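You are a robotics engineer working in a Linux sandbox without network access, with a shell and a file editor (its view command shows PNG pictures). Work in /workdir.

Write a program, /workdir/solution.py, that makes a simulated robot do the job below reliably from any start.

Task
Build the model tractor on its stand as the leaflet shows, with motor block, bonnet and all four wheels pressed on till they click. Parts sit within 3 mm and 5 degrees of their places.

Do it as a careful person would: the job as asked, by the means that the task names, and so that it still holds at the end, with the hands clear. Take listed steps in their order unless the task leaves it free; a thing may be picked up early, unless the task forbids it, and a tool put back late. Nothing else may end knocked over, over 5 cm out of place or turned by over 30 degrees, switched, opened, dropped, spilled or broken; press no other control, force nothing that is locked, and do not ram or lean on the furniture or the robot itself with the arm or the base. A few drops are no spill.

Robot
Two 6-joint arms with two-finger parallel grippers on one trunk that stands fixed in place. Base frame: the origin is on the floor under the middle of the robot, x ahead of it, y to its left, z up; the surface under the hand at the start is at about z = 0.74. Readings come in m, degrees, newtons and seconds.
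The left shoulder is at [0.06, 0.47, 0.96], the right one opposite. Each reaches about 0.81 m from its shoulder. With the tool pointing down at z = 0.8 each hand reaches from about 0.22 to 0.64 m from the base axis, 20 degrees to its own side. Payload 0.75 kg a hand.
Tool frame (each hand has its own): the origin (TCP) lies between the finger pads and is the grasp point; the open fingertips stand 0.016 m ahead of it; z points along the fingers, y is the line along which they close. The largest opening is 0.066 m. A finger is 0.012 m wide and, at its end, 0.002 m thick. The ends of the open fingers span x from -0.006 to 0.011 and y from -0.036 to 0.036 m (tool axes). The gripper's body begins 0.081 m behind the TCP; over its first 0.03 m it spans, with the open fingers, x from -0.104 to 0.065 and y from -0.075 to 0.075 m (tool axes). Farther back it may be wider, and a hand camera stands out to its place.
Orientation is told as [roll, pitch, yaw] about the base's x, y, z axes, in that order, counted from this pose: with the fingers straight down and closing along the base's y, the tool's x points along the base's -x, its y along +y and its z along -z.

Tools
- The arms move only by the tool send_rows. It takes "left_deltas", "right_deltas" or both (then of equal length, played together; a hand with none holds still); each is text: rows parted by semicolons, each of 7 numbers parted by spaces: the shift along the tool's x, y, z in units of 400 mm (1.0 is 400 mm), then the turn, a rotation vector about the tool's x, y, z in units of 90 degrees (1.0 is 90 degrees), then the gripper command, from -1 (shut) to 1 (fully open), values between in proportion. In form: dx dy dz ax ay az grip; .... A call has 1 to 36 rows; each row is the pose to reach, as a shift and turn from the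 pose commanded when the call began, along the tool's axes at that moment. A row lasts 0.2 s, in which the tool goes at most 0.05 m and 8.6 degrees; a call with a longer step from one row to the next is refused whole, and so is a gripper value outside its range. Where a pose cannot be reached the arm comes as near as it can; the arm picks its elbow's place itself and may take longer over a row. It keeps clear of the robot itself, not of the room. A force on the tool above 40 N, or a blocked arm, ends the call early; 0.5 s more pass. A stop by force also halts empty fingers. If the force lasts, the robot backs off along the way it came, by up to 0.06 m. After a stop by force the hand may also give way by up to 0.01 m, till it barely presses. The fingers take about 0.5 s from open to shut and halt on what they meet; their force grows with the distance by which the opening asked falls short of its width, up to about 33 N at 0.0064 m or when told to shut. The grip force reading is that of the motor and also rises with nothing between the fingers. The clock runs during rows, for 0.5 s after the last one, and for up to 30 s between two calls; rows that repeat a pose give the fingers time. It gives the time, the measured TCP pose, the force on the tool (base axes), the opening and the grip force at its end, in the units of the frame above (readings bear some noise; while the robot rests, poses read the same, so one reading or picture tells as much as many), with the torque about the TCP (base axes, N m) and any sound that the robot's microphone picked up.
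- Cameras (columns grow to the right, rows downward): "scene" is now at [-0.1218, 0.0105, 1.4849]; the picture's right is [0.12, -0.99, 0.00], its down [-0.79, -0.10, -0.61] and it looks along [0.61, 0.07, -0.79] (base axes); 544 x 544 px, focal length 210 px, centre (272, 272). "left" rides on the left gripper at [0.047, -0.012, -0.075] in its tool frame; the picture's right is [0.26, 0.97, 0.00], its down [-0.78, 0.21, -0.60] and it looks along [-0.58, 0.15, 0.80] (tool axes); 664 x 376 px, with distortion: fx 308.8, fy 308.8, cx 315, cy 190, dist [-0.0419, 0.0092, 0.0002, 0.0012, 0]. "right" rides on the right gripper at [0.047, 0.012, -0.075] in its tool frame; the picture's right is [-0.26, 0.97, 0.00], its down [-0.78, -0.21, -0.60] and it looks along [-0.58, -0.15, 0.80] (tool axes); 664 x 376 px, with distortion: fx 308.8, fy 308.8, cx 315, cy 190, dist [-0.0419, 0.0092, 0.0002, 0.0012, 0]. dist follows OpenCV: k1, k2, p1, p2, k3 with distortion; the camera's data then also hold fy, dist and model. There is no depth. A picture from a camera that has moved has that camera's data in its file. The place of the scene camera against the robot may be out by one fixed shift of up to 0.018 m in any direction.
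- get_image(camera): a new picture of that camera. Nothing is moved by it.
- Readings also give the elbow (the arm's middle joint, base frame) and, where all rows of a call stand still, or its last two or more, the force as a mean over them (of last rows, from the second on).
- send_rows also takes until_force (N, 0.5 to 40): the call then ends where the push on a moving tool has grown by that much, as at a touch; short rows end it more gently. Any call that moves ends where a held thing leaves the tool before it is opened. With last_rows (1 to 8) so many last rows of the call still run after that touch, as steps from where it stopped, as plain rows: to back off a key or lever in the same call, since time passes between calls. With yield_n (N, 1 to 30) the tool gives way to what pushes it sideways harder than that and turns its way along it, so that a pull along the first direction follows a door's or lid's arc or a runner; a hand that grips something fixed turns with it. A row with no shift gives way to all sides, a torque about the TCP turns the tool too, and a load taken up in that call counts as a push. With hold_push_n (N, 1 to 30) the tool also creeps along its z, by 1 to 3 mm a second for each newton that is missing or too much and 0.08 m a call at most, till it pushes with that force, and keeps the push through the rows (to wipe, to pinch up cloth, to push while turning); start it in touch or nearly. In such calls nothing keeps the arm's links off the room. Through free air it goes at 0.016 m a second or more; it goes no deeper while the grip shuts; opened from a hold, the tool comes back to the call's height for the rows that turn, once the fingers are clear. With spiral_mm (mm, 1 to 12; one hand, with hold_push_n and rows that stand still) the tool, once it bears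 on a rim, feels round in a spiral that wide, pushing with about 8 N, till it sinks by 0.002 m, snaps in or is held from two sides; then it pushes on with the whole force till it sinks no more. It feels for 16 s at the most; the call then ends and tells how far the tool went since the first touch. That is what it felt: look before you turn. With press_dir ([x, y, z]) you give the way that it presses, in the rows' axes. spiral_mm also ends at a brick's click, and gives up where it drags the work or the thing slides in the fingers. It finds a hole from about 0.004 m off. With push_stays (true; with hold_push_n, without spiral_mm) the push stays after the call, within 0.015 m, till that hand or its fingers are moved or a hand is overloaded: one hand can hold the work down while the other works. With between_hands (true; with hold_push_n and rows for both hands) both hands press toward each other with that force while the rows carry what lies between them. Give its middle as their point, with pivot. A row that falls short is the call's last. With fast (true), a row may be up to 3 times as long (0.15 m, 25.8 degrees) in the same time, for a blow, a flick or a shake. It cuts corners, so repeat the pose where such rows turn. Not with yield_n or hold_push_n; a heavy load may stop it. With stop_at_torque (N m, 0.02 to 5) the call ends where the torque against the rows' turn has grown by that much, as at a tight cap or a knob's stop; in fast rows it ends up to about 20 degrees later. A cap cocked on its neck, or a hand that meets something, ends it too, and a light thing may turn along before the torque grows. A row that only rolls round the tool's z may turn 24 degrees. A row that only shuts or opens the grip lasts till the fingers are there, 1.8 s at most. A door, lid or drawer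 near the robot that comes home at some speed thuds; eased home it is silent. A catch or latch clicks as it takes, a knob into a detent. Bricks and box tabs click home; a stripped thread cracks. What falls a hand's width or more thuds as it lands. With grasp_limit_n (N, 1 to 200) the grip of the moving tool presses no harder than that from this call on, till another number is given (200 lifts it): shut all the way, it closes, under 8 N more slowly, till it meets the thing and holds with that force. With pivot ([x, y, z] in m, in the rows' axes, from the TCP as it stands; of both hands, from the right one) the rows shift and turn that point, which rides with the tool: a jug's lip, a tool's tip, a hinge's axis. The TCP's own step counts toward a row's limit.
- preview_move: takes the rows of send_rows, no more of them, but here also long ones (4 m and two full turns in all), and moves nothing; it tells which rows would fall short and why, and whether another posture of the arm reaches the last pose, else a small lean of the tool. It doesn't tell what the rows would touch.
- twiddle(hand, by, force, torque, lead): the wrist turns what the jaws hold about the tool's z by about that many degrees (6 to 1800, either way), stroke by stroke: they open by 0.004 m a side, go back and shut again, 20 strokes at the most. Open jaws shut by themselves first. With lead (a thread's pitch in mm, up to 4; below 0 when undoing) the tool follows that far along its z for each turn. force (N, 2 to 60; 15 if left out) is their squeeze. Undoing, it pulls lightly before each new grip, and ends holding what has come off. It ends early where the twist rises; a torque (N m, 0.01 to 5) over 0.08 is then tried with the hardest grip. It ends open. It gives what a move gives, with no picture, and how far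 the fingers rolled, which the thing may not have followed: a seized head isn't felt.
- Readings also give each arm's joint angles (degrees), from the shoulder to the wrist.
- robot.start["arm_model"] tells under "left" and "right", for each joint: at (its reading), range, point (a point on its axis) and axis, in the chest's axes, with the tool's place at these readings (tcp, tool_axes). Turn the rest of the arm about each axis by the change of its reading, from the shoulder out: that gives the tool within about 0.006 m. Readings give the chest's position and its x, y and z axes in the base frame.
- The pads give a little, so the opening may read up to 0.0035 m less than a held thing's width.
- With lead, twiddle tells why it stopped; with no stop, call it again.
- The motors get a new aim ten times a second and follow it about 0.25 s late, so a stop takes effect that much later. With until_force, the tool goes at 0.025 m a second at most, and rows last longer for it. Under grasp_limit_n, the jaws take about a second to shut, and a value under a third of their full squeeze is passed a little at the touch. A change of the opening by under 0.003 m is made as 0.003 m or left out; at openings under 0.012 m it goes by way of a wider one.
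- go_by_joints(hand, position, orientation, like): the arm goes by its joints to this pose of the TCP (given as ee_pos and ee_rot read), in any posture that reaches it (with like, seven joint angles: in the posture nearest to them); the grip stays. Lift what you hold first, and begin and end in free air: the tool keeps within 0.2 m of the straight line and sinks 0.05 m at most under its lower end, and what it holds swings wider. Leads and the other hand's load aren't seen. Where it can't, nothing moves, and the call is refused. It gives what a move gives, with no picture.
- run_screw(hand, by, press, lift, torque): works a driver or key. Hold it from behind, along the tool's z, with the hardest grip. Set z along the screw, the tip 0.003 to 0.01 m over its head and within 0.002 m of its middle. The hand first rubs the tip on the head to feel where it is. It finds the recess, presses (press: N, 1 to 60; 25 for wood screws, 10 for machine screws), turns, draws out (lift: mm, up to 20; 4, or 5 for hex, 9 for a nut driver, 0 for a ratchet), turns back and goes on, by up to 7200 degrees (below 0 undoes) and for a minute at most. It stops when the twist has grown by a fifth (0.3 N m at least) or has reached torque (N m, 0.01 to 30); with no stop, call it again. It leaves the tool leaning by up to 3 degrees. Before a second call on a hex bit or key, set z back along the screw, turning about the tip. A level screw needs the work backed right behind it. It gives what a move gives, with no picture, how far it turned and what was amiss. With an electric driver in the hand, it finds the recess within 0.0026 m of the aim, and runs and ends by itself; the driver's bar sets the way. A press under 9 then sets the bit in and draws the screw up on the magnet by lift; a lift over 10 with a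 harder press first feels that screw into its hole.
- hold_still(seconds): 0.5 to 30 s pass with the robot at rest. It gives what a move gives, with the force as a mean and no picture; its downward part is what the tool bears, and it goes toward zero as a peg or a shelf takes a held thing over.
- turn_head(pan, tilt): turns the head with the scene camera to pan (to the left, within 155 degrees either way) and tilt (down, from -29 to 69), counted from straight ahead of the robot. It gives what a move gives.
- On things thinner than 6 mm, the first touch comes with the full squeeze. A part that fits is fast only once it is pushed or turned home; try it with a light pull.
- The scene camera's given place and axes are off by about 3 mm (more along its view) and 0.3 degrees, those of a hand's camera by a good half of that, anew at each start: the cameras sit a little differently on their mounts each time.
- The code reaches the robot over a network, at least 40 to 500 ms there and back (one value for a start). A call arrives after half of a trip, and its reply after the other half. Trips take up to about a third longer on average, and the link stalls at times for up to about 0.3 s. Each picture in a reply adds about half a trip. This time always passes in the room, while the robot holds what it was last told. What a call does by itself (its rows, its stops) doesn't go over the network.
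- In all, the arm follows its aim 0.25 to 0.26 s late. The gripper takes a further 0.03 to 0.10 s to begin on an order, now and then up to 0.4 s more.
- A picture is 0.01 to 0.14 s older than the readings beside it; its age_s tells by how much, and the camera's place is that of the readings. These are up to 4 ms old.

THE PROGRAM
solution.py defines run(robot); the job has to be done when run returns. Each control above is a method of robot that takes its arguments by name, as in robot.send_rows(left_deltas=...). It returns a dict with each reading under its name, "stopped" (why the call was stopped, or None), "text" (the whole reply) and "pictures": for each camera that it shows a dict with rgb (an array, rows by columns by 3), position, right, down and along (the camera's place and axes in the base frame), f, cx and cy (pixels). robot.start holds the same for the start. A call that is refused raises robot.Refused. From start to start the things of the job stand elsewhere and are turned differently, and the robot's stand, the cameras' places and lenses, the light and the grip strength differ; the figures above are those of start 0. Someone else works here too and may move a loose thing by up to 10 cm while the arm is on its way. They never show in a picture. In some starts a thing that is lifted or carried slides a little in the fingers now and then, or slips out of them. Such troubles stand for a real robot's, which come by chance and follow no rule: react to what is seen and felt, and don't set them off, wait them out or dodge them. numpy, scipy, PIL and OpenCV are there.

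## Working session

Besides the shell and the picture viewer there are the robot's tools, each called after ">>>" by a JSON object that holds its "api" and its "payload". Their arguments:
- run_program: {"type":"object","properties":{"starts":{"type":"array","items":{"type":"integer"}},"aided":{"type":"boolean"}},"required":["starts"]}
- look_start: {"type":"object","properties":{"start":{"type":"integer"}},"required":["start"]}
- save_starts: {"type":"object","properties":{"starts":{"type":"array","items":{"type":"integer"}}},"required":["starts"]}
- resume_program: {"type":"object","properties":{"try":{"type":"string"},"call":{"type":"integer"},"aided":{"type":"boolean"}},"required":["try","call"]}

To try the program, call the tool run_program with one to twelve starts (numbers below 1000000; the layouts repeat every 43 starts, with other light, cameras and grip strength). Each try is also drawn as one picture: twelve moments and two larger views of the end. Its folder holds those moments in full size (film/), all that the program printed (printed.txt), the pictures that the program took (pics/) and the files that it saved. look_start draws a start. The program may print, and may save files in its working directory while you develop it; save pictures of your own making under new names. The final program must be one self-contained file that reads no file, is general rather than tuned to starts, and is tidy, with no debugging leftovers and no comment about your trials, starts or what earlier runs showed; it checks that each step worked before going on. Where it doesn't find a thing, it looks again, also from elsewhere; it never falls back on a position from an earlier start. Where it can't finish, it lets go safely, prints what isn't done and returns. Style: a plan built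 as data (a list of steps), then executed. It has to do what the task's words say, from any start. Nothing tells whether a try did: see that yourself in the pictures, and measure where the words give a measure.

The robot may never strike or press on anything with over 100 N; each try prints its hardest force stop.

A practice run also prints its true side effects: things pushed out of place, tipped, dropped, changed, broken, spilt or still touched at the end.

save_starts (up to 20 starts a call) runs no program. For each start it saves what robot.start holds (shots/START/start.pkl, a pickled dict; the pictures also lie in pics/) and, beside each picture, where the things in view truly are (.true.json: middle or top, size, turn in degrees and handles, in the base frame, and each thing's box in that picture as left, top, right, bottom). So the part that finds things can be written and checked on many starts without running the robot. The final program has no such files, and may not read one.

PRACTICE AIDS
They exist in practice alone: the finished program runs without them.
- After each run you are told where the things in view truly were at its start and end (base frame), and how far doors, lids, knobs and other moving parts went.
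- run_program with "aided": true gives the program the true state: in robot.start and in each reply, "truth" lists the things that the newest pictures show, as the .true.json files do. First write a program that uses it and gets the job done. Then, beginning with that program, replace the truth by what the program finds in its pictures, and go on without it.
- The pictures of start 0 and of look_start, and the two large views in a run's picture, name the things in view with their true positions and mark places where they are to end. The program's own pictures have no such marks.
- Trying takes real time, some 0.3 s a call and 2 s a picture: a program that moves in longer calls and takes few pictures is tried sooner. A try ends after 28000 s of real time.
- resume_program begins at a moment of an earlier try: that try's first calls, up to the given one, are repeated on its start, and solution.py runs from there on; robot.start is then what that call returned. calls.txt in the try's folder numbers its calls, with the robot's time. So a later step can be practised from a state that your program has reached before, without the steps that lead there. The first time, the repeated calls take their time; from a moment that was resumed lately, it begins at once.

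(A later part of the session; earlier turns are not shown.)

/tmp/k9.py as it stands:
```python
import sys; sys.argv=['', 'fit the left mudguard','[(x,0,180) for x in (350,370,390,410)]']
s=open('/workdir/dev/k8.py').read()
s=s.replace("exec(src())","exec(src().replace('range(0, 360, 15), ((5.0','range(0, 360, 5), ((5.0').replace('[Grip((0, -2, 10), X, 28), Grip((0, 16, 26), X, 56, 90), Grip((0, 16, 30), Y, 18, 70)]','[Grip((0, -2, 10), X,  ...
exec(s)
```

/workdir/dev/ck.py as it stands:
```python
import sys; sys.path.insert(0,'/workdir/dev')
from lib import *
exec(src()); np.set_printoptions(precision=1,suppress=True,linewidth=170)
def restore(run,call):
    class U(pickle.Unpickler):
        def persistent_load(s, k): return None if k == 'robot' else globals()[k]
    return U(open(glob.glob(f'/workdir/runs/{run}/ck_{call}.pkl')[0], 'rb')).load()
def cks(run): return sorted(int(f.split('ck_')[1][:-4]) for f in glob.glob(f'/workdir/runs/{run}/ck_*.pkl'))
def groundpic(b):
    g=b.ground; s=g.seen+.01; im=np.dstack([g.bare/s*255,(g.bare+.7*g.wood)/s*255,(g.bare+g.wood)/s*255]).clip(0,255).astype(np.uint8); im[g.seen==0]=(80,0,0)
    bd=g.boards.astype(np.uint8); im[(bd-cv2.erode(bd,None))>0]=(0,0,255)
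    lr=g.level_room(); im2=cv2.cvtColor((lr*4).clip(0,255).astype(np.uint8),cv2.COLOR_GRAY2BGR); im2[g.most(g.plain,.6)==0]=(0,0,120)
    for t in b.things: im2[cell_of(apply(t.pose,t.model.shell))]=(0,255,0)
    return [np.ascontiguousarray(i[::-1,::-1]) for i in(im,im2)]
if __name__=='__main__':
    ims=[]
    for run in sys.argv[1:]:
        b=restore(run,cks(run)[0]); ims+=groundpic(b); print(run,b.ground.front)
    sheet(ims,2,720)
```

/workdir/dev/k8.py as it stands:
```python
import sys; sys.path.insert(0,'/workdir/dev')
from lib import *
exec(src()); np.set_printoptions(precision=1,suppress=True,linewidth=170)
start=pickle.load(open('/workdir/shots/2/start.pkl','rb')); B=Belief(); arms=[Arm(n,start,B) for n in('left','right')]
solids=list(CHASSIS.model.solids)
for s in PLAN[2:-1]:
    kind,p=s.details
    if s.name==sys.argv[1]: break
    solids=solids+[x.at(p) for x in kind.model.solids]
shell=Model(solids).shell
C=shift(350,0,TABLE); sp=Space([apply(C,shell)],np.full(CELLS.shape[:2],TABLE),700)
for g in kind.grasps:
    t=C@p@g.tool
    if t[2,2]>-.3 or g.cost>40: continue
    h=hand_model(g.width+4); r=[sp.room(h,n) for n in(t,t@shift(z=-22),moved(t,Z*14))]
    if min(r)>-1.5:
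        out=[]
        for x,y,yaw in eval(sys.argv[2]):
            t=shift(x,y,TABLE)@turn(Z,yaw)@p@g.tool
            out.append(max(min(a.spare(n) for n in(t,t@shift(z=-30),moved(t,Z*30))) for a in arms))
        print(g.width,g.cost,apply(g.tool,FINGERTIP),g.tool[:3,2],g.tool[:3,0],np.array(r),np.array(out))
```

```bash
cd /workdir; cat dev/hooks.py dev/hooks2.py dev/x5.py dev/k9.py dev/build.py dev/lg.sh; cat /tmp/p1.py; cat /tmp/k.py
```

```text
# ================================================================ dev hooks
import builtins, pickle, time, os, sys, traceback, copy, glob
np.set_printoptions(precision=2, suppress=True, linewidth=170)
LOG = dict(calls=[], pics=[], fits=[], marks=[], base=0)
_out = open('dev.txt', 'w', buffering=1)
def ncall(): return LOG['base'] + len(LOG['calls'])
def say(*a):
    builtins.print('%4.0f #%d' % (LOG.get('t', 0), ncall()), *[np.round(x, 2) if isinstance(x, float) else x for x in a], file=_out)
class Proxy:
    def __init__(s, r): s.r = r; s.start = r.start; s.Refused = r.Refused; s.truth = {}; s.all_truth = []
    def __getattr__(s, name):
        def call(**kw):
            rep = getattr(s.r, name)(**kw)
            LOG['calls'].append((name, kw, {k: v for k, v in rep.items() if k != 'pictures'}))
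            LOG['t'] = rep.get('time_s', LOG.get('t', 0))
            if name != 'get_image': LOG['last'] = LOG['calls'][-1][2]
            if rep.get('truth') is not None: s.truth = rep['truth']; s.all_truth += list(s.truth)
            extra = [l for l in rep['text'].split('\n') if l.strip() and not l.startswith(('left_', 'right_', 'left joints', 'right joints', 'chest', 'time_s', 'head pan', 'stops so far'))]
            if extra and name != 'get_image': say('   >>', ' | '.join(extra)[:400])
            if name == 'get_image': LOG['pics'].append(dict(pic={k: v for k, v in rep['pictures'][kw['camera']].items() if k != 'rgb'}, cam=kw['camera'], truth=rep.get('truth'), call=ncall(), fits=[]))
            return rep
        return call
_develop = Rig.develop
def develop(self, arm, picture):
    _develop(self, arm, picture)
    if LOG['pics']: LOG['pics'][-1].update(pose=picture.pose, white=picture.white, gap=arm.gap, mount=arm.camera.local, read=arm.read, tool=arm.pose, other=(self.other(arm).pose, self.other(arm).gap))
    picture.number = len(LOG['pics']) - 1
    return picture
Rig.develop = develop
_absorb = Belief.absorb
def absorb(self, viewer, frame, fit):
    exp, cov, _ = self.relation(viewer, frame); name = frame.kind.name if hasattr(frame, 'kind') else 'fingers'
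    c = shift(*frame.model.middle) if hasattr(frame, 'model') else np.eye(4)
    d = untwist(inverse(exp @ c) @ fit.in_camera @ c)
    _absorb(self, viewer, frame, fit)
    if not fit.edges: return
    LOG['pics'][-1]['fits'].append((name, fit.in_camera, fit.support)); LOG['pics'][-1]['pose2'] = viewer.pose
    say('  saw', viewer.parent.name[0], name, fit.support, fit.edges, d[:3].round(1), np.degrees(d[3:]).round(1))
Belief.absorb = absorb
class Pk(pickle.Pickler):
    def persistent_id(s, o):
        if isinstance(o, Proxy): return 'robot'
        if isinstance(o, type) and globals().get(o.__name__) is o and o.__module__ == Rig.__module__: return o.__name__
        if isinstance(o, Kind): return next(k for k, v in globals().items() if v is o)
def checkpoint(state, tag):
    Pk(open(f'ck_{ncall()}.pkl', 'wb')).dump(state); say('CHECKPOINT', tag, ncall())
def restore(robot, run, call):
    class U(pickle.Unpickler):
        def persistent_load(s, k): return robot if k == 'robot' else globals()[k]
    LOG['base'] = call
    return U(open(f'/workdir/runs/{run}/ck_{call}.pkl', 'rb')).load()
def guarded(fn):
    def run(robot):
        t = time.time(); c = time.process_time()
        try: fn(Proxy(robot))
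        except Exception: say(traceback.format_exc()); builtins.print('EXC', traceback.format_exc()[-80:])
        finally:
            pickle.dump(LOG, open('log.pkl', 'wb')); say('real', time.time() - t, 'cpu', time.process_time() - c)
    return run
NAMES={'grey motor block':MOTOR,'radiator grille':GRILLE,'dash and fuel tank':DASH,'teal bonnet':BONNET,'rear tractor wheel':REAR_WHEEL,'front tractor wheel':FRONT_WHEEL,'front ballast':BALLAST,'brown tractor seat':SEAT,'mudguard':MUDGUARD,'roll bar':ROLL_BAR,'steering wheel':STEERING_WHEEL,'air cleaner':AIR_CLEANER,'exhaust stack':EXHAUST,'tractor chassis on its stand':CHASSIS}
def brief(x):
    if isinstance(x,Thing): return f'{x.kind.name}@{x.middle.round()} tilt{angle(x.pose[:3,2],Z):.0f} yaw{heading(x.pose):.0f}'
    if isinstance(x,Arm): return x.name
    if isinstance(x,Hold): return f'Hold({x.cost:.0f} {x.arm.name} w{x.grasp.width} tcp{x.tool[:3,3].round()} z{x.tool[:3,2].round(2)} x{x.tool[:3,0].round(1)} inpart z{(inverse(x.where)@x.tool)[:3,2].round(1)} y{(inverse(x.where)@x.tool)[:3,1].round(1)} p{(inverse(x.where)@x.tool)[:3,3].round()})' if x.arm else 'NOHOLD'
    if isinstance(x,(bool,np.bool_,float,int,str)): return str(x)
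    if isinstance(x,tuple): return ','.join(map(brief,x))
    return ''
def truth_near(robot,thing):
    ts=[t for t in robot.truth if NAMES.get(t['name']) is thing.kind]
    if not ts: return ''
    t=min(ts,key=lambda t:np.linalg.norm(np.array(t['centre'])*1000-thing.middle))
    return f"TRUE{(np.array(t['centre'])*1000-thing.middle).round()} tilt{t.get('tilt')} yaw{wrap(t.get('yaw',0)-90):.0f}"
def traced(cls,name):
    f=getattr(cls,name)
    def g(self,*a,**k):
        t=time.process_time()
        r=f(self,*a,**k)
        say('<',name,brief(r),*[brief(x)+(' '+truth_near(self.rig.robot,x) if name in('inspect','sits') else '') for x in a if isinstance(x,Thing)],'cpu%.1f'%(time.process_time()-t)); return r
    setattr(cls,name,g)
for n in('pick','put','inspect','survey','sits','refind_chassis'): traced(Builder,n)
for n in('pick','stop'): traced(Planner,n)
def offs(f):
    o=f.offset; return f'{o[:3,3].round(1)} r{np.degrees(log_rot(o)).round(1)}'
def traced_f(name):
    f=getattr(Fitting,name)
    def g(self,*a,**k):
        r=f(self,*a,**k); rep=LOG['last']
        say('   f.'+name,*a,*k,brief(r),offs(self),'F',np.round(rep[self.arm.name+'_ft_force']),'CLICK' if self.clicked else ''); return r
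    setattr(Fitting,name,g)
for n in('watch','witness','push','engage','slide_on','press_home'): traced_f(n)
_bp=Fitting.brace_poses
def brace_poses(self):
    for i,t in enumerate(_bp(self)):
        if i%5==0: say('   brace',apply(inverse(self.bench.chassis.pose)@t,FINGERTIP).round(),t[:3,2].round(2))
        yield t
Fitting.brace_poses=brace_poses
_route=Bench.route
def route(self,arm,goal):
    t=time.process_time(); p,s=_route(self,arm,goal); t=time.process_time()-t
    if s>1 or t>3: say('   route',arm.name,goal[:3,3].round(),'legs',None if p is None else len(p),'short',float(s),'cpu %.1f'%t)
    return p,s
Bench.route=route
_travel=Bench.travel
def travel(self,arm,goal):
    try: _travel(self,arm,goal)
    finally: LOG['marks'].append(('travel',ncall(),arm.name,(arm.pose-goal)[:3,3]))
Bench.travel=travel
_fco=Fitting.carry_out
def fco(self):
    say('  FITTING',self.part.kind.name,self.arm.name,'z',self.tool_at(0)[:3,2].round(2),'x',self.tool_at(0)[:3,0].round(1)); return _fco(self)
Fitting.carry_out=fco
_creep=Bench.creep
def creep(self,arm,goal):
    _creep(self,arm,goal); say('     creep',(apply(arm.pose,FINGERTIP)-apply(goal,FINGERTIP)).round(1),'%.1f'%apart(arm.pose,goal)[1])
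Bench.creep=creep
_measure=Bench.measure
def measure(self,arm,picture,thing,*a,**k):
    before=inverse(arm.camera.pose)@thing.pose
    r=_measure(self,arm,picture,thing,*a,**k)
    LOG['pics'][picture.number].setdefault('tried',[]).append((thing.kind.name,before,inverse(arm.camera.pose)@thing.pose,r,[(p.kind.name,p.place) for p in self.parts if p.place is not None] if thing is self.chassis else []))
    if not r: say('  NOT SEEN',arm.name,thing.kind.name)
    return r
Bench.measure=measure
_rwr=Search.right_way_round
def rwr(self,s):
    ways=_rwr(self,s); say('   ways',*['%.0f/%.2f'%(w.score,w.support) for w in ways[:4]]); return ways
Search.right_way_round=rwr
_grip=Rig.grip
def grip(self,arm,o): _grip(self,arm,o); say('     grip',o,'gap',arm.gap,LOG['last'][arm.name+'_finger_force'])
Rig.grip=grip
_sg=Builder.stand_goal
def sg(self): g=_sg(self); say('stand',self.chassis.pose[:3,3],heading(self.chassis.pose),'->',g[:3,3],'front',self.ground.front); return g
Builder.stand_goal=sg
def print(*a): say('TROUBLE' if ':' in a[0] else '',*a)
_sightings=Builder.sightings
def sightings(self,part,pictures,near=None):
    t=time.process_time(); r=_sightings(self,part,pictures,near)
    say('< sightings',part.kind.name,*['%s %.0f/%.2f'%(apply(x.pose,part.model.middle).round(),x.score,x.support) for x in r[:3]],'cpu%.1f'%(time.process_time()-t)); return r
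Builder.sightings=sightings
def quick_sightings(self,part,pictures,near=None):
    taken=[p.middle for p in self.parts if p.found and p is not part and p.place is None]
    pts=[np.array(t['centre'])*1000 for t in self.rig.robot.all_truth[::-1] if NAMES.get(t['name']) is part.kind]
    pts=[p for p in pts if all(np.linalg.norm(p-q)>25 for q in taken) and p[2]<797]
    if not pts or near is not None: return sightings(self,part,pictures,near)
    search=Search(pictures,part.kind,pts[0])
    return [search.refined(search.guesses(2))] if search.pictures else []
class TimeUp(Exception): pass
CAP=2600
_note=Rig.note
def note(self,reply):
    if reply.get('time_s',0)>CAP: raise TimeUp()
    return _note(self,reply)
Rig.note=note
def dev_run(robot,b=None,first=0,last=99,most=2):
    b=b or Builder(robot,[s.details[0] for s in PLAN if s.action is Builder.fit]); bad=[]
    try:
        for i,step in list(enumerate(PLAN))[first:last]:
            say('=====',i,step.name)
            if step.action is Builder.check_all and bad: break
            if not b.carry_out(step):
                bad.append(step.name); say('FAILED',step.name)
                if i<3 or len(bad)>=most: break
            checkpoint(b,str(i))
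        b.withdraw()
    except TimeUp: bad.append('TIME UP')
    say('END',bad); builtins.print('END',bad)
_fr=Bench.feel_round
def feel_round(self,arm,way,point):
    t=LOG['t']; p=apply(arm.pose,point); _fr(self,arm,way,point); say('   feel_round went',(apply(arm.pose,point)-p).round(1),'press',unit(arm.point_motion(point)[0]@arm.sag(way,point)).round(2),'dt %.0f'%(LOG['t']-t))
Bench.feel_round=feel_round
_ct=Rig.command_together
def ct(self,orders,*a):
    r=_ct(self,orders,*a); rep=LOG['last']
    say('   together',*[f"{apply(x.pose,FINGERTIP).round(1)} F{np.round(rep[x.name+'_ft_force'])}" for x in orders],'clicks',self.clicks); return r
Rig.command_together=ct
_bo=Squeeze.bearing_on
def bo(self,arm,wheel):
    t=time.process_time(); r=_bo(self,arm,wheel)
    say('   bearing',arm.name,wheel.place[:3,3],'%.0f'%r[0],None if r[1] is None else (r[1][:3,2].round(2),r[1][:3,0].round(1)),'cpu%.1f'%(time.process_time()-t)); return r
Squeeze.bearing_on=bo
Builder.sightings=quick_sightings
ATTEMPTS=3
run=guarded(dev_run)
import sys,time; ARGS=sys.argv[1:]; sys.argv=['x']
exec(open('/workdir/dev/ck.py').read().split("if __name__")[0])
exec(open('/workdir/dev/hooks2.py').read().split("def truth_near")[0])
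def state(run,call,kind):
    """checkpoint before call, with the part of this kind where the last fit before call put it"""
    b=restore(run,max(c for c in cks(run) if c<=call))
    for p in loadlog(run)['pics']:
        for n,inc,s in p['fits']:
            if n==kind.name and p['call']<=call: where=p['pose2']@inc
    part=min((p for p in b.parts if p.kind is kind and p.place is None),key=lambda p:np.linalg.norm(p.middle-apply(where,kind.model.middle)))
    part.parent=None; part.local=where; part.found=True
    return b,part
def place_of(kind,k=0): return [s.details[1] for s in PLAN if s.details and s.details[0] is kind][k]
import sys; sys.path.insert(0,'/workdir/dev')
from lib import *
s=src()
if len(sys.argv)>1:
    s+=open(D+'dev/hooks.py').read()+'\n'+''.join(open(D+'dev/'+f).read()+'\n' for f in sys.argv[1:])
open(D+'solution.py','w').write(s); compile(s,'solution.py','exec'); print('built',s.count('\n'),'lines')
#!/bin/bash
# lg.sh RUN a b [grep -v pattern]: log lines for calls a..b
awk -v a=$2 -v b=$3 '{n=substr($2,2)+0; if ($2 ~ /^#/ && n>=a && n<=b) print}' /workdir/runs/$1/dev.txt | grep -vE "${4:- saw |creep|grip|CHECKP}" | sed -E 's/^ *[0-9]+ //; s/  +/ /g; s/\[ /[/g; s/ \]/]/g; s/([0-9])\.([] ])/\1\2/g; s/ cpu[0-9.]+//' | cut -c1-${5:-210}
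import re
def sub(f,a,b,n=1):
    s=open('src/'+f).read(); assert s.count(a)>=1,(f,a); assert n!=1 or s.count(a)==1,(f,a,s.count(a)); open('src/'+f,'w').write(s.replace(a,b))
def between(f,a,b,new):
    s=open('src/'+f).read(); i=s.index(a); j=s.index(b,i) if b else len(s); open('src/'+f,'w').write(s[:i]+new+s[j:])
exec(open('/workdir/dev/k9.py').read())
for run,call,kind in (('015_start33',143,MOTOR),('015_start5',140,GRILLE),('015_start4',310,BONNET),('015_start3',600,FRONT_WHEEL)):
    b,part=state(run,call,kind); b.cradles={k:[] for k in EASIEST_FIRST}; b.ground.clear(b.beyond_plate(restore(run,57).chassis.pose,CELLS)<8); kind.grasps; t=time.time()
    pl=b.planner(part,b.chassis.pose@place_of(kind)); t1=time.time(); h=pl.pick(part.pose)
    print(run,brief(part),'%.1f %.1f'%(t1-t,time.time()-t1),len(pl.checked)); where=part.pose
    for i in range(5):
        print('  pick',brief(h)[:110])
        if not h.arm or pl.to_goal(h.arm,h.grasp).arm: break
        s=pl.stop(h.arm,h.grasp); print('  stop',brief(s)[:110]); h=pl.pick(s.where)
    print('  goal',restore(run,57).stand_goal()[:3,3])
```

```bash
cd /workdir; for d in runs/015_start*; do if [ -d $d ]; then echo $d $(tail -n 1 $d/dev.txt); fi; done; sed -i 's/if s.details and s.details\[0\] is kind/if s.action is Builder.fit and s.details[0] is kind/' dev/k9.py; export OMP_NUM_THREADS=1 OPENBLAS_NUM_THREADS=1; time python3 /tmp/k.py 2>&1 | tail -12
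```

```text
runs/015_start0 1081 #431 real 2147.65 cpu 281.3
runs/015_start12 2480 #989 real 4379.04 cpu 626.95
runs/015_start19 808 #324 real 1672.89 cpu 248.15
runs/015_start26 1716 #642 real 3264.64 cpu 442.5
runs/015_start28 1471 #592 real 2888.39 cpu 406.1
runs/015_start3 1887 #755 real 3416.61 cpu 594.9
runs/015_start33 1270 #453 real 2234.2 cpu 429.89
runs/015_start36 193 #85 real 525.93 cpu 70.93
runs/015_start38 1349 #559 real 2670.64 cpu 358.12
runs/015_start4 1484 #567 real 2737.89 cpu 341.95
runs/015_start5 887 #323 real 1837.39 cpu 280.75
runs/015_start9 841 #328 real 1723.99 cpu 230.01
  stop Hold(370 right w33 tcp[ 420. -387.  762.] z[-0.  -0.2 -1. ] x[-0.2 -1.   0.3] inpart z[ 0.3  0.  -1. ] y[ 0. -
  pick Hold(316 right w33 tcp[ 417. -403.  761.] z[ 0.1  0.7 -0.7] x[-0.1 -0.7 -0.7] inpart z[-0.7 -0.  -0.7] y[ 0. -
  stop Hold(296 right w33 tcp[ 410. -405.  785.] z[ 0.5  0.5 -0.7] x[0.5 0.5 0.7] inpart z[-0.7 -0.  -0.7] y[ 0. -1. 
  pick Hold(207 right w14 tcp[ 425. -401.  796.] z[-0.3  0.4 -0.9] x[ 0.6 -0.7 -0.5] inpart z[-0.9  0.5 -0. ] y[ 0. -
  stop Hold(196 right w14 tcp[560. -26. 796.] z[ 0.5  0.1 -0.9] x[-0.9 -0.2 -0.5] inpart z[-0.9  0.5 -0. ] y[0. 0. 1.
  pick Hold(112 left w33 tcp[563.  -8. 789.] z[ 0.1 -0.8 -0.5] x[-0.1  0.5 -0.9] inpart z[-0.5  0.  -0.9] y[0. 1. 0.]
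  goal [372.   23.7 739.9]
015_start3 front wheel@[ 400. -325.  781.] tilt0 yaw-4 11.1 7.1 10
  pick Hold(105 right w48 tcp[ 399. -330.  791.] z[ 0.2  0.7 -0.7] x[-0.2 -0.7 -0.7] inpart z[-0.7  0.  -0.7] y[ 0. -
  stop Hold(93 right w48 tcp[ 441. -282.  779.] z[ 0.7  0.1 -0.7] x[ 0.7 -0.3  0.7] inpart z[-0.7 -0.  -0.7] y[-0. -1
  pick Hold(6 right w48 tcp[ 448. -281.  789.] z[-0. -0. -1.] x[ 1.  -0.2 -0. ] inpart z[ 1. -0.  0.] y[-0.  1.  0.] 
  goal [372.  -23.9 739.9]
real	0m56.515s
user	0m51.218s
sys	0m1.517s
```

```bash
cd /workdir; cat src/a_geom.py src/b_solids.py src/c0_colours.py src/d_vision.py
```

```text
"""Builds the model tractor on its stand. Lengths are in mm, poses are 4 x 4 matrices."""
import copy
import itertools
from contextlib import contextmanager, nullcontext, suppress
from dataclasses import dataclass, replace
from functools import cached_property, lru_cache

import cv2
import numpy as np
from scipy.sparse import csr_matrix
from scipy.sparse.csgraph import dijkstra
from scipy.spatial import ConvexHull
from scipy.spatial.transform import Rotation

# ---------------------------------------------------------------- geometry

X, Y, Z = np.eye(3)


def pose(rotation=np.eye(3), place=(0, 0, 0)):
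    matrix = np.eye(4)
    matrix[:3, :3], matrix[:3, 3] = rotation, place
    return matrix


def shift(x=0.0, y=0.0, z=0.0):
    return pose(place=(x, y, z))


def exp_rot(vector):
    return cv2.Rodrigues(np.asarray(vector, float))[0]


def log_rot(rotation):
    return Rotation.from_matrix(rotation[:3, :3]).as_rotvec()


def turn(axis, degrees):
    return pose(exp_rot(np.asarray(axis, float) * np.radians(degrees)))


def inverse(matrix):
    return pose(matrix[:3, :3].T, -matrix[:3, :3].T @ matrix[:3, 3])


def apply(matrix, points):
    return np.asarray(points, float) @ matrix[:3, :3].T + matrix[:3, 3]


def unit(vectors):
    return vectors / np.maximum(np.linalg.norm(vectors, axis=-1, keepdims=True), 1e-9)


def twist(vector):
    """The pose for a shift and a rotation vector, given as six numbers."""
    return pose(exp_rot(vector[3:6]), vector[:3])


def untwist(matrix):
    return np.r_[matrix[:3, 3], log_rot(matrix)]


def apart(a, b):
    """Distance and angle in degrees between two poses."""
    step = untwist(inverse(a) @ b)
    return np.linalg.norm(step[:3]), np.degrees(np.linalg.norm(step[3:]))


def squared_up(axes, place):
    u, _, v = np.linalg.svd(np.array(axes, float).T)
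    return pose(u @ v, place)


def swing(a, b):
    """The shortest turn that takes direction a to direction b."""
    axis = np.cross(a, b)
    if np.linalg.norm(axis) < 1e-9:
        axis = np.cross(a, X if abs(a[0]) < 0.9 else Y) * 1e-6
    return pose(exp_rot(unit(axis) * np.arctan2(np.linalg.norm(np.cross(a, b)), np.dot(a, b))))


def angle(a, b):
    return np.degrees(np.arccos(np.clip(np.dot(unit(a), unit(b)), -1, 1)))


def heading(matrix):
    return np.degrees(np.arctan2(matrix[1, 0], matrix[0, 0]))


def wrap(degrees):
    return (degrees + 180) % 360 - 180


def adjoint(matrix):
    """Carries a twist from the axes of a pose into the axes in which that pose is given."""
    rotation = matrix[:3, :3]
    return np.block([[rotation, np.cross(matrix[:3, 3], rotation.T).T], [np.zeros((3, 3)), rotation]])


def spread(mm, degrees):
    """The covariance of a twist; each of the two may be one number or three."""
    return np.diag(np.r_[np.broadcast_to(mm, 3), np.radians(np.broadcast_to(degrees, 3))] ** 2)


def moved(matrix, step):
    return shift(*step) @ matrix


def circle(radius, count, laps=1):
    """Points round the z axis."""
    phases = np.arange(count) * 2 * np.pi * laps / count
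    return np.c_[np.cos(phases), np.sin(phases), np.zeros(count)] * np.reshape(radius, (-1, 1))
# ---------------------------------------------------------------- solid models


@dataclass
class Solid:
    """A convex body lofted through rings of corners and grown by a radius."""
    rings: np.ndarray
    colour: str
    radius: float = 0.0
    creased: bool = True

    def at(self, matrix):
        return Solid(apply(matrix, self.rings), self.colour, self.radius, self.creased)


def box(x0, x1, y0, y1, z0, z1, colour, radius=0.0):
    (x0, x1), (y0, y1), (z0, z1) = [(min(p) + radius, max(p) - radius) for p in ((x0, x1), (y0, y1), (z0, z1))]
    rings = [[(x0, y0, z), (x1, y0, z), (x1, y1, z), (x0, y1, z)] for z in (z0, z1)]
    return Solid(np.array(rings, float), colour, radius, min(x1 - x0, y1 - y0, z1 - z0) + 2 * radius > 1.5)


def lathe(foot, axis, profile, colour, sides=14):
    """A round body about an axis through foot; profile lists (height, radius)."""
    around = np.arange(sides) * 2 * np.pi / sides
    grow = 2 / (1 + np.cos(np.pi / sides))
    rings = [np.c_[grow * r * np.cos(around), grow * r * np.sin(around), np.full(sides, h)] for h, r in profile]
    thick = abs(profile[-1][0] - profile[0][0]) > 1.5
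    return Solid(np.array(rings), colour, 0.0, thick).at(shift(*foot) @ swing(Z, unit(np.array(axis, float))))


def rod(start, end, radius, colour):
    step = np.subtract(end, start).astype(float)
    solid = lathe(start, step, [(0, radius), (np.linalg.norm(step), radius)], colour, 10)
    solid.creased = False
    return solid


def prism(outline, y0, y1, colour, radius=0.0):
    """A convex outline in x and z, drawn out along y."""
    return Solid(np.array([[(x, y, z) for x, z in outline] for y in (y0, y1)], float), colour, radius)


def peg(x, y, z, radius=2.5, height=8.0, axis=Z):
    return lathe((x, y, z), axis, [(0, radius), (height - 2.5, radius), (height, radius * 0.55)], 'steel', 12)


def spot(place, axis, radius, colour, sides=14):
    return lathe(place, axis, [(0, radius), (0.15, radius)], colour, sides)


class Model:
    """Solids made ready for ray casting and for finding their visible edges."""

    def __init__(self, solids):
        self.solids = solids
        self.planes, ends, sides, owner, count = [], [], [], [], 0
        for index, solid in enumerate(solids):
            rings = solid.rings
            levels, n = rings.shape[:2]
            following = np.roll(rings, -1, 1)
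            bands = np.cross(following[1:] - rings[:-1], rings[1:] - following[:-1]).reshape(-1, 3)
            caps = np.cross(rings[[0, -1]], following[[0, -1]]).sum(1)
            normals = unit(np.vstack([bands, caps]))
            middles = np.vstack([(rings[:-1] + following[:-1] + rings[1:] + following[1:]).reshape(-1, 3) / 4,
                                 rings[[0, -1]].mean(1)])
            normals *= np.where(((middles - rings.mean((0, 1))) * normals).sum(1) < 0, -1, 1)[:, None]
            self.planes.append((normals, (normals * middles).sum(1) + solid.radius))
            corner = np.arange(levels * n).reshape(levels, n)
            face = np.vstack([np.full(n, len(bands)), corner[:-1], np.full(n, len(bands) + 1)])
            ends.append(count + np.c_[np.r_[corner.ravel(), corner[:-1].ravel()],
                                      np.r_[np.roll(corner, -1, 1).ravel(), corner[1:].ravel()]])
            sides.append(normals[np.c_[np.r_[face[:-1].ravel(), corner[:-1].ravel()],
                                       np.r_[face[1:].ravel(), np.roll(corner[:-1], 1, 1).ravel()]]])
            owner.append(np.full(len(ends[-1]), index))
            count += levels * n
        self.corners = np.vstack([s.rings.reshape(-1, 3) for s in solids])
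        self.ends, self.sides, self.owner = np.vstack(ends), np.vstack(sides), np.concatenate(owner)
        self.radii = np.array([s.radius for s in solids])
        self.colours = np.array([COLOUR_NAMES.index(s.colour) for s in solids])
        self.creased = (np.array([s.creased for s in solids])[self.owner]
                        & ((self.sides[:, 0] * self.sides[:, 1]).sum(1) < 0.5))
        self.middles = np.array([s.rings.mean((0, 1)) for s in solids])
        self.reaches = self.radii + [np.linalg.norm(s.rings - m, axis=2).max() for s, m in zip(solids, self.middles)]
        self.middle = (self.corners.min(0) + self.corners.max(0)) / 2
        self.reach = np.linalg.norm(self.corners - self.middle, axis=1).max()
        sharp = np.flatnonzero(self.creased)
        for side in (0, 1):
            beside = (self.corners[self.ends[sharp]].mean(1) - self.sides[sharp, 1 - side] * 0.3
                      + self.sides[sharp, side] * (0.2 + self.radii[self.owner[sharp], None]))
            self.creased[sharp[self.distance(beside) < 0]] = False

    def cast(self, eye, rays, skip=None):
        """Depth, solid and surface normal where each unit ray first meets the model."""
        depth, hit, normal = np.full(len(rays), np.inf), np.full(len(rays), -1), np.zeros((len(rays), 3))
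        offsets = self.middles - eye
        near = offsets @ rays.T > np.sqrt(np.maximum((offsets ** 2).sum(1) - self.reaches ** 2, 0))[:, None]
        near[(offsets ** 2).sum(1) < self.reaches ** 2] = True
        if skip is not None:
            near[skip, np.arange(len(rays))] = False
        for index in np.flatnonzero(near.any(1)):
            which = np.flatnonzero(near[index])
            normals, heights = self.planes[index]
            slope = normals @ rays[which].T + 1e-12
            reach = (heights - normals @ eye)[:, None] / slope
            entries = np.where(slope < 0, reach, -np.inf)
            enter = entries.max(0)
            nearer = (enter < np.where(slope > 0, reach, np.inf).min(0)) & (enter > 0) & (enter < depth[which])
            which = which[nearer]
            depth[which], hit[which], normal[which] = enter[nearer], index, normals[entries[:, nearer].argmax(0)]
        return depth, hit, normal

    def edges(self, eye, spacing):
        """Points on the outlines and creases seen from eye, spacing radians apart, hidden or not."""
        a, b = self.corners[self.ends[:, 0]], self.corners[self.ends[:, 1]]
        sight = (a + b) / 2 - eye
        distance = np.linalg.norm(sight, axis=1)
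        facing = np.einsum('eij,ej->ei', self.sides, sight) / distance[:, None]
        outline = (facing[:, 0] < 0) != (facing[:, 1] < 0)
        usable = outline | (self.creased & (facing.max(1) < -0.15))
        length = np.linalg.norm(np.cross(b - a, sight), axis=1) / distance ** 2 * usable
        total = np.cumsum(length)
        marks = np.arange(spacing / 2, total[-1], spacing)
        edge = np.searchsorted(total, marks)
        share = 1 - (total[edge] - marks) / length[edge]
        along = (b - a)[edge]
        points = a[edge] + along * share[:, None]
        bisector = unit(self.sides[edge].sum(1))
        across = unit(np.cross(along, points - eye))
        across *= np.where((across * bisector).sum(1) < 0, -1, 1)[:, None]
        points += np.where(outline[edge, None], across, bisector) * self.radii[self.owner[edge], None]
        return points, across, outline[edge], edge, share

    def distance(self, points):
        """For each point about how far it lies outside the model (below zero inside)."""
        gaps = np.linalg.norm(points[:, None] - self.middles, axis=2) - self.reaches
        result = np.full(len(points), 15.0)
        for index in np.flatnonzero((gaps < 15).any(0)):
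            which = np.flatnonzero(gaps[:, index] < 15)
            normals, heights = self.planes[index]
            result[which] = np.minimum(result[which], (points[which] @ normals.T - heights).max(1))
        return result

    @cached_property
    def without_plate(self):
        return Model([solid for solid in self.solids if solid.colour != 'blue'])

    @cached_property
    def main_colour(self):
        return np.bincount(self.colours, [ConvexHull(s.rings.reshape(-1, 3)).area for s in self.solids]).argmax()

    @cached_property
    def hull(self):
        ways = unit(np.array(list(itertools.product((-1, 0, 1), repeat=3)), float))
        return ConvexHull(np.vstack([(s.rings.reshape(-1, 1, 3) + ways * s.radius).reshape(-1, 3) for s in self.solids]))

    @cached_property
    def extremes(self):
        return self.hull.points[self.hull.vertices]

    @cached_property
    def shell(self):
        """Points all over the model's surface."""
        a, b = self.corners[self.ends[:, 0]], self.corners[self.ends[:, 1]]
        a, b = (end + unit(self.sides.sum(1)) * self.radii[self.owner, None] for end in (a, b))
        edges = np.vstack([np.linspace(p, q, 2 + int(np.linalg.norm(q - p) / 2.5)) for p, q in zip(a, b)])
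        axes = [np.arange(low + 1, high, 4.0) for low, high in zip(edges.min(0), edges.max(0))]
        grid = np.array(np.meshgrid(*axes)).reshape(3, -1).T
        points = np.vstack([edges[self.distance(edges) > -0.5], grid[abs(self.distance(grid) + 2) < 2]])
        return points[np.unique(np.rint(points / 2), axis=0, return_index=True)[1]]
# ---------------------------------------------------------------- what the things look like

# Log brightness, log red over green and log green over blue against the table's white: mean and spread of each.
COLOURS = {
    'blue': (-0.75, 0.45, -0.09, 0.06, -0.26, 0.07),
    'frame': (-0.75, 0.50, 0.00, 0.035, -0.05, 0.045),
    'black': (-1.40, 0.45, 0.07, 0.07, 0.05, 0.10),
    'steel': (-0.60, 0.55, 0.02, 0.11, 0.05, 0.10),
    'teal': (-0.80, 0.45, -0.70, 0.30, -0.02, 0.06),
    'grey': (-0.52, 0.35, 0.035, 0.045, 0.01, 0.07),
    'cream': (-0.45, 0.42, 0.10, 0.05, 0.25, 0.08),
    'yellow': (-0.60, 0.45, 0.29, 0.10, 0.90, 0.25),
    'brown': (-1.08, 0.40, 0.44, 0.11, 0.22, 0.11),
    'red': (-0.85, 0.40, 0.75, 0.16, 0.45, 0.18),
    'copper': (-1.05, 0.35, 0.40, 0.14, 0.28, 0.16),
    'orange': (-0.55, 0.35, 0.30, 0.18, 0.38, 0.22),
    'bars': (-1.00, 0.50, 0.11, 0.08, 0.20, 0.15),
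    'pipe': (-0.70, 0.35, 0.06, 0.07, 0.07, 0.11),
    'table': (-0.05, 0.35, 0.00, 0.025, 0.00, 0.035),
    'wood': (-0.18, 0.35, 0.15, 0.035, 0.24, 0.055),
}
COLOUR_NAMES = list(COLOURS)
COLOUR_MEANS = np.array(list(COLOURS.values()), np.float32)[:, 0::2]
COLOUR_SPREADS = np.array(list(COLOURS.values()), np.float32)[:, 1::2]


COLOUR_PEAKS = (COLOUR_SPREADS[-1].prod() / COLOUR_SPREADS.prod(1)) ** 0.25
# ---------------------------------------------------------------- pictures

TABLE, BOARD = 740.0, 749.0


class Picture:
    """A camera picture with its lens, its colours measured against white, and where it was taken from."""

    def __init__(self, data):
        self.rgb = np.array(data['rgb'], np.float32)
        self.height, self.width = self.rgb.shape[:2]
        self.focal = data['f']
        self.matrix = np.array([[data['f'], 0, data['cx']], [0, data.get('fy', data['f']), data['cy']], [0, 0, 1.0]])
        self.lens = np.array(data.get('dist', np.zeros(5)), float)
        self.read_pose = squared_up([data['right'], data['down'], data['along']], np.array(data['position']) * 1000)
        self.pose = self.read_pose
        self.white = np.full(3, 200.0, np.float32)
        self.blocked = np.full((self.height, self.width), np.inf, np.float32)

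    def project(self, points):
        """Pixels of points given in the camera's axes."""
        flat = points[..., :2] / np.maximum(points[..., 2:], 1.0)
        x, y = flat[..., 0], flat[..., 1]
        k1, k2, p1, p2, k3 = self.lens
        r = np.minimum(x * x + y * y, 3.0)
        swell = 1 + r * (k1 + r * (k2 + r * k3))
        bent = np.stack([x * swell + 2 * p1 * x * y + p2 * (r + 2 * x * x),
                         y * swell + 2 * p2 * x * y + p1 * (r + 2 * y * y)], -1)
        return bent * self.matrix.diagonal()[:2] + self.matrix[:2, 2]

    def rays(self, pixels):
        flat = cv2.undistortPoints(np.asarray(pixels, float).reshape(-1, 1, 2), self.matrix, self.lens)[:, 0]
        return unit(np.c_[flat, np.ones(len(flat))])

    def shows(self, pixels, distance=1000.0, margin=3):
        """Which pixels lie in the picture and, at that distance, are not behind anything known."""
        u = np.clip(np.rint(pixels[..., 0]).astype(int), 0, self.width - 1)
        v = np.clip(np.rint(pixels[..., 1]).astype(int), 0, self.height - 1)
        inside = (u >= margin) & (u < self.width - margin) & (v >= margin) & (v < self.height - margin)
        return inside & (self.blocked[v, u] > distance)

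    def block(self, model, where):
        """Notes how far away a known thing is in each pixel that it covers."""
        in_camera = inverse(self.pose) @ where
        corners = self.project(apply(in_camera, model.corners))
        left, top = np.maximum(corners.min(0) - 8, 0).astype(int)
        right, bottom = np.minimum(corners.max(0) + 8, (self.width, self.height)).astype(int)
        if right > left + 2 and bottom > top + 2 and apply(in_camera, model.corners)[:, 2].max() > 0:
            grid = np.mgrid[top:bottom:2, left:right:2][::-1].transpose(1, 2, 0) + 0.5
            depth = model.cast(inverse(in_camera)[:3, 3], self.rays(grid) @ in_camera[:3, :3])[0].astype(np.float32)
            depth = depth.reshape(grid.shape[:2]).repeat(2, 0).repeat(2, 1)[:bottom - top, :right - left]
            patch = self.blocked[top:bottom, left:right]
            np.minimum(patch, cv2.erode(depth, np.ones((5, 5))), out=patch)

    def without(self, things):
        """A copy in which these things count as blocking the view."""
        picture = copy.copy(self)
        picture.blocked = self.blocked.copy()
        for thing in things:
            picture.block(thing.model.without_plate, thing.pose)
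        return picture

    def pixels_of(self, points):
        return self.project(apply(inverse(self.pose), points))

    def ground(self, pixels, height=TABLE):
        """Where the rays through these pixels meet a level plane."""
        rays = self.rays(pixels) @ self.pose[:3, :3].T
        return self.pose[:3, 3] + rays * ((height - self.pose[2, 3]) / np.minimum(rays[:, 2:], -0.01))

    def grid(self, step):
        return np.mgrid[step // 2:self.height:step, step // 2:self.width:step][::-1].transpose(1, 2, 0)

    def sample(self, pixels):
        return cv2.remap(self.rgb, pixels.astype(np.float32), None, cv2.INTER_LINEAR, borderMode=cv2.BORDER_REPLICATE)

    def restore_red(self):
        """Where the red is clipped, gives warm colours the red that goes with their green and blue."""
        red, green, blue = np.moveaxis(self.rgb / self.white, -1, 0)
        warmth = np.clip(0.6 * np.log((green + 0.05) / (blue + 0.05)), 0, 0.15)
        clipped = np.clip((self.rgb[..., 0] - 238) / 10, 0, 1)
        self.rgb[..., 0] += clipped * np.maximum(green * np.exp(warmth) - red, 0) * self.white[0]

    def tones(self, rgb):
        """Log brightness and two log colour ratios against white."""
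        r, g, b = np.moveaxis(np.log((rgb + 6) / (self.white + 6) + 0.03), -1, 0)
        return np.stack([(r + g + b) / 3, r - g, g - b], -1)


def likeness(tones, colours, shade=0.0):
    """From 0 to 1: how well tones fit the colours with these indices, which may lie in some shade."""
    miss = tones - COLOUR_MEANS[colours]
    miss[..., 0] -= np.clip(miss[..., 0], -shade, 0)
    miss /= COLOUR_SPREADS[colours]
    return (1 + (miss * miss).sum(-1) / 8) ** -3


def colour_evidence(tones):
    """For each colour, the log odds against the table, the boards and the stand's plate."""
    fits = likeness(tones[..., None, :], np.arange(len(COLOURS))) * COLOUR_PEAKS
    plate = np.array(COLOUR_NAMES) == 'blue'
    ground = np.maximum(fits[..., -2:].max(-1, keepdims=True), fits[..., plate] * ~plate)
    return np.log((fits + 0.02) / (ground + 0.02)).astype(np.float32)


@dataclass
class Edges:
    """Visible edge points of a model, in its own axes, with the colours on either side."""
    points: np.ndarray
    across: np.ndarray
    inner: np.ndarray
    outer: np.ndarray
    trust: np.ndarray
    source: tuple


def visible_edges(picture, model, in_camera, others=(), spacing=3.0):
    """others: (model, pose in the camera) of things that may hide the model or lie behind it."""
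    eye = inverse(in_camera)[:3, 3]
    points, across, outline, edge, share = model.edges(eye, spacing / picture.focal)
    seen = apply(in_camera, points)
    keep = picture.shows(picture.project(seen), np.linalg.norm(seen, axis=1) - 1.5) & (seen[:, 2] > 25)
    points, across, outline, edge, share = (a[keep] for a in (points, across, outline, edge, share))
    owner = model.owner[edge]
    rays = points + across * 0.2 - eye
    distance = np.linalg.norm(rays, axis=1)
    rays = unit(rays)
    depth, hit, normal = model.cast(eye, rays, owner)
    inner, outer = model.colours[owner], np.where(hit < 0, -1, model.colours[hit])
    for other, other_in_camera in others:
        relative = inverse(other_in_camera) @ in_camera
        other_depth, other_hit, _ = other.cast(apply(relative, eye), rays @ relative[:3, :3].T)
        outer = np.where(other_depth < depth, other.colours[other_hit], outer)
        depth = np.minimum(depth, other_depth)
    outer = np.where(outline, outer, inner)
    flush = np.einsum('eij,ej->ei', model.sides[edge], normal).max(1) > 0.9
    seam = outline & (outer == inner) & (depth < distance + 1.5) & flush
    keep = (depth > distance - 0.8 - model.radii[owner]) & ~seam
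    trust = np.where(outer == inner, np.where(outline, 0.5, 0.35), 1.0)
    return Edges(points[keep], across[keep], inner[keep], outer[keep], trust[keep], (edge[keep], share[keep]))


def match_edges(picture, edges, in_camera, span):
    """Seeks each edge within span pixels across itself. Gives the offsets, their worth and their Jacobian."""
    seen = apply(in_camera, edges.points)
    pixels = picture.project(seen)
    nudged = [picture.project(seen + axis * 0.01) for axis in in_camera[:3, :3].T]
    moves = (np.stack(nudged, -1) - pixels[..., None]) / 0.01
    sight = unit(edges.points - inverse(in_camera)[:3, 3])
    along = unit(np.einsum('nij,nj->ni', moves, np.cross(sight, edges.across)))
    normal = along[:, ::-1] * [1, -1]
    normal *= np.sign(np.einsum('ni,nij,nj->n', normal, moves, edges.across))[:, None]
    steps = np.arange(-span - 3, span + 4)
    line = pixels[:, None] + normal[:, None] * steps[:, None]
    rgb = sum(picture.sample(line + along[:, None] * side) for side in (-1.2, 0, 1.2)) / 3
    slope = np.linalg.norm(rgb[:, 2:] - rgb[:, :-2], axis=2)[:, 1:-1]
    before, here, after = slope[:, :-2], slope[:, 1:-1], slope[:, 2:]
    fine = 0.5 * (before - after) / np.minimum(before - 2 * here + after, -1e-6)
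    offsets = steps[3:-3] + np.clip(fine, -0.5, 0.5)
    contrast = here / (rgb[:, 3:-3].mean(2) + 40)
    worth = contrast ** 2 / (contrast ** 2 + 0.15 ** 2) * ((here >= before) & (here > after))
    tones = picture.tones(rgb)
    inside = likeness(tones, edges.inner[:, None], 0.7)
    outside = np.where(edges.outer[:, None] < 0, 1 - 0.8 * likeness(tones, edges.inner[:, None]),
                       likeness(tones, edges.outer[:, None], 0.7))
    worth *= (0.1 + 0.9 * np.sqrt(inside[:, 1:-5])) * (0.1 + 0.9 * np.sqrt(outside[:, 5:-1]))
    worth *= picture.shows(line[:, 3:-3], np.linalg.norm(seen, axis=1)[:, None] - 1.5)
    best = (worth * np.exp(-(offsets / span) ** 2)).argmax(1)
    rows = np.arange(len(best))
    gradient = np.einsum('ni,nij->nj', normal, moves)
    return offsets[rows, best], worth[rows, best], np.c_[gradient, np.cross(edges.points, gradient)]


@dataclass
class Fit:
    """A model's pose in the camera, how firmly the edges hold it, and the share of them that was found."""
    in_camera: np.ndarray
    information: np.ndarray
    support: float
    edges: int


def fit_edges(picture, model, expected, covariance, spans, start=None, others=(), more_pictures=()):
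    """Draws the model onto the picture's edges, held toward the expected pose by the covariance."""
    fit = Fit(expected if start is None else start, np.zeros((6, 6)), 0.0, 0)
    prior = np.linalg.inv(covariance)
    for span in spans:
        matches = []
        for view in (picture, *more_pictures):
            in_view = inverse(view.pose) @ picture.pose @ fit.in_camera
            edges = visible_edges(view, model, in_view, others)
            if len(edges.points) >= 8:
                matches.append((*match_edges(view, edges, in_view, span), edges.trust))
        if not matches:
            return Fit(fit.in_camera, np.zeros((6, 6)), 0.0, 0)
        offsets, worth, jacobian, trust = map(np.concatenate, zip(*matches))
        worth = worth * trust
        pull = prior @ untwist(inverse(fit.in_camera) @ expected)
        step = np.zeros(6)
        for pass_number in range(1, 6):
            weights = worth / (1 + ((offsets - jacobian @ step) / max(0.8, span / pass_number)) ** 2) ** 2
            weights *= 2 / np.sqrt(1 + weights.sum() / 4)
            information = (jacobian.T * weights) @ jacobian
            step = np.linalg.solve(information + prior + spread(0.1, 60), (jacobian.T * weights) @ offsets + pull)
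        found = worth * np.exp(-(offsets - jacobian @ step) ** 2 / 1.5)
        fit = Fit(fit.in_camera @ twist(step), information, found.sum() / trust.sum(), len(worth))
    return fit


# ---------------------------------------------------------------- searching a picture


def edge_field(image, scale):
    """Edge strength from 0 to 1 as a vector at twice the edge's angle."""
    across, down = (cv2.Sobel(image, cv2.CV_32F, dx, 1 - dx, scale=0.25) for dx in (1, 0))
    strength = (across * across + down * down).sum(2) + scale ** 2
    return np.dstack([(across * across - down * down).sum(2), 2 * (across * down).sum(2)]) / strength[..., None]


class Window:
    """The picture round one line of sight, as evidence for each colour and for edges."""

    def __init__(self, picture, centre, half_width, cell):
        self.axes, self.cell = swing(Z, unit(centre)), float(cell)
        self.half, self.pitch = int(half_width / cell), cell / np.linalg.norm(centre)
        steps = np.arange(-self.half, self.half + 1) * self.pitch
        self.rays = apply(self.axes, unit(np.dstack([*np.meshgrid(steps, steps), np.ones((len(steps),) * 2)])))
        pixels = picture.project(self.rays * 1000)
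        blurred = cv2.GaussianBlur(picture.rgb, (0, 0), max(0.5, 0.45 * self.pitch * picture.focal))
        rgb = cv2.remap(blurred, pixels.astype(np.float32), None, cv2.INTER_LINEAR)
        shown = cv2.erode(picture.shows(pixels, np.linalg.norm(centre) + 150).astype(np.float32), None)[..., None]
        self.evidence = colour_evidence(picture.tones(rgb)) * shown
        self.edges = cv2.GaussianBlur(edge_field(np.log(rgb + 40), 0.15) * shown, (0, 0), 0.7)

    def match(self, model, in_camera, slide=True):
        """The best score for the model, slid across the window if asked, and its pose there."""
        middle = apply(in_camera, model.middle)
        reach = min(self.half, int(model.reach / np.linalg.norm(middle) / self.pitch) + 3) if slide else self.half
        if slide:
            in_camera = swing(unit(middle), self.axes[:3, 2]) @ in_camera
        rays = self.rays[self.half - reach:self.half + reach + 1, self.half - reach:self.half + reach + 1]
        _, hit, normal = model.cast(inverse(in_camera)[:3, 3], rays.reshape(-1, 3) @ in_camera[:3, :3])
        colour = np.where(hit < 0, -1, model.colours[hit]).reshape(rays.shape[:2])
        used = np.unique(model.colours)
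        layers = (colour[..., None] == used).astype(np.float32)
        drawing = np.dstack([layers, 0.25 * normal.reshape(rays.shape) * (colour[..., None] >= 0)]).astype(np.float32)
        template = np.dstack([layers * self.cell ** 2, edge_field(drawing, 0.4) * self.cell * 12])
        image = np.dstack([self.evidence[..., used], self.edges])
        scores = sum(cv2.matchTemplate(image[..., i], template[..., i], cv2.TM_CCORR) for i in range(image.shape[2]))
        row, column = np.unravel_index(scores.argmax(), scores.shape)
        return scores.max(), swing(self.axes[:3, 2], self.rays[row + reach, column + reach]) @ in_camera
```

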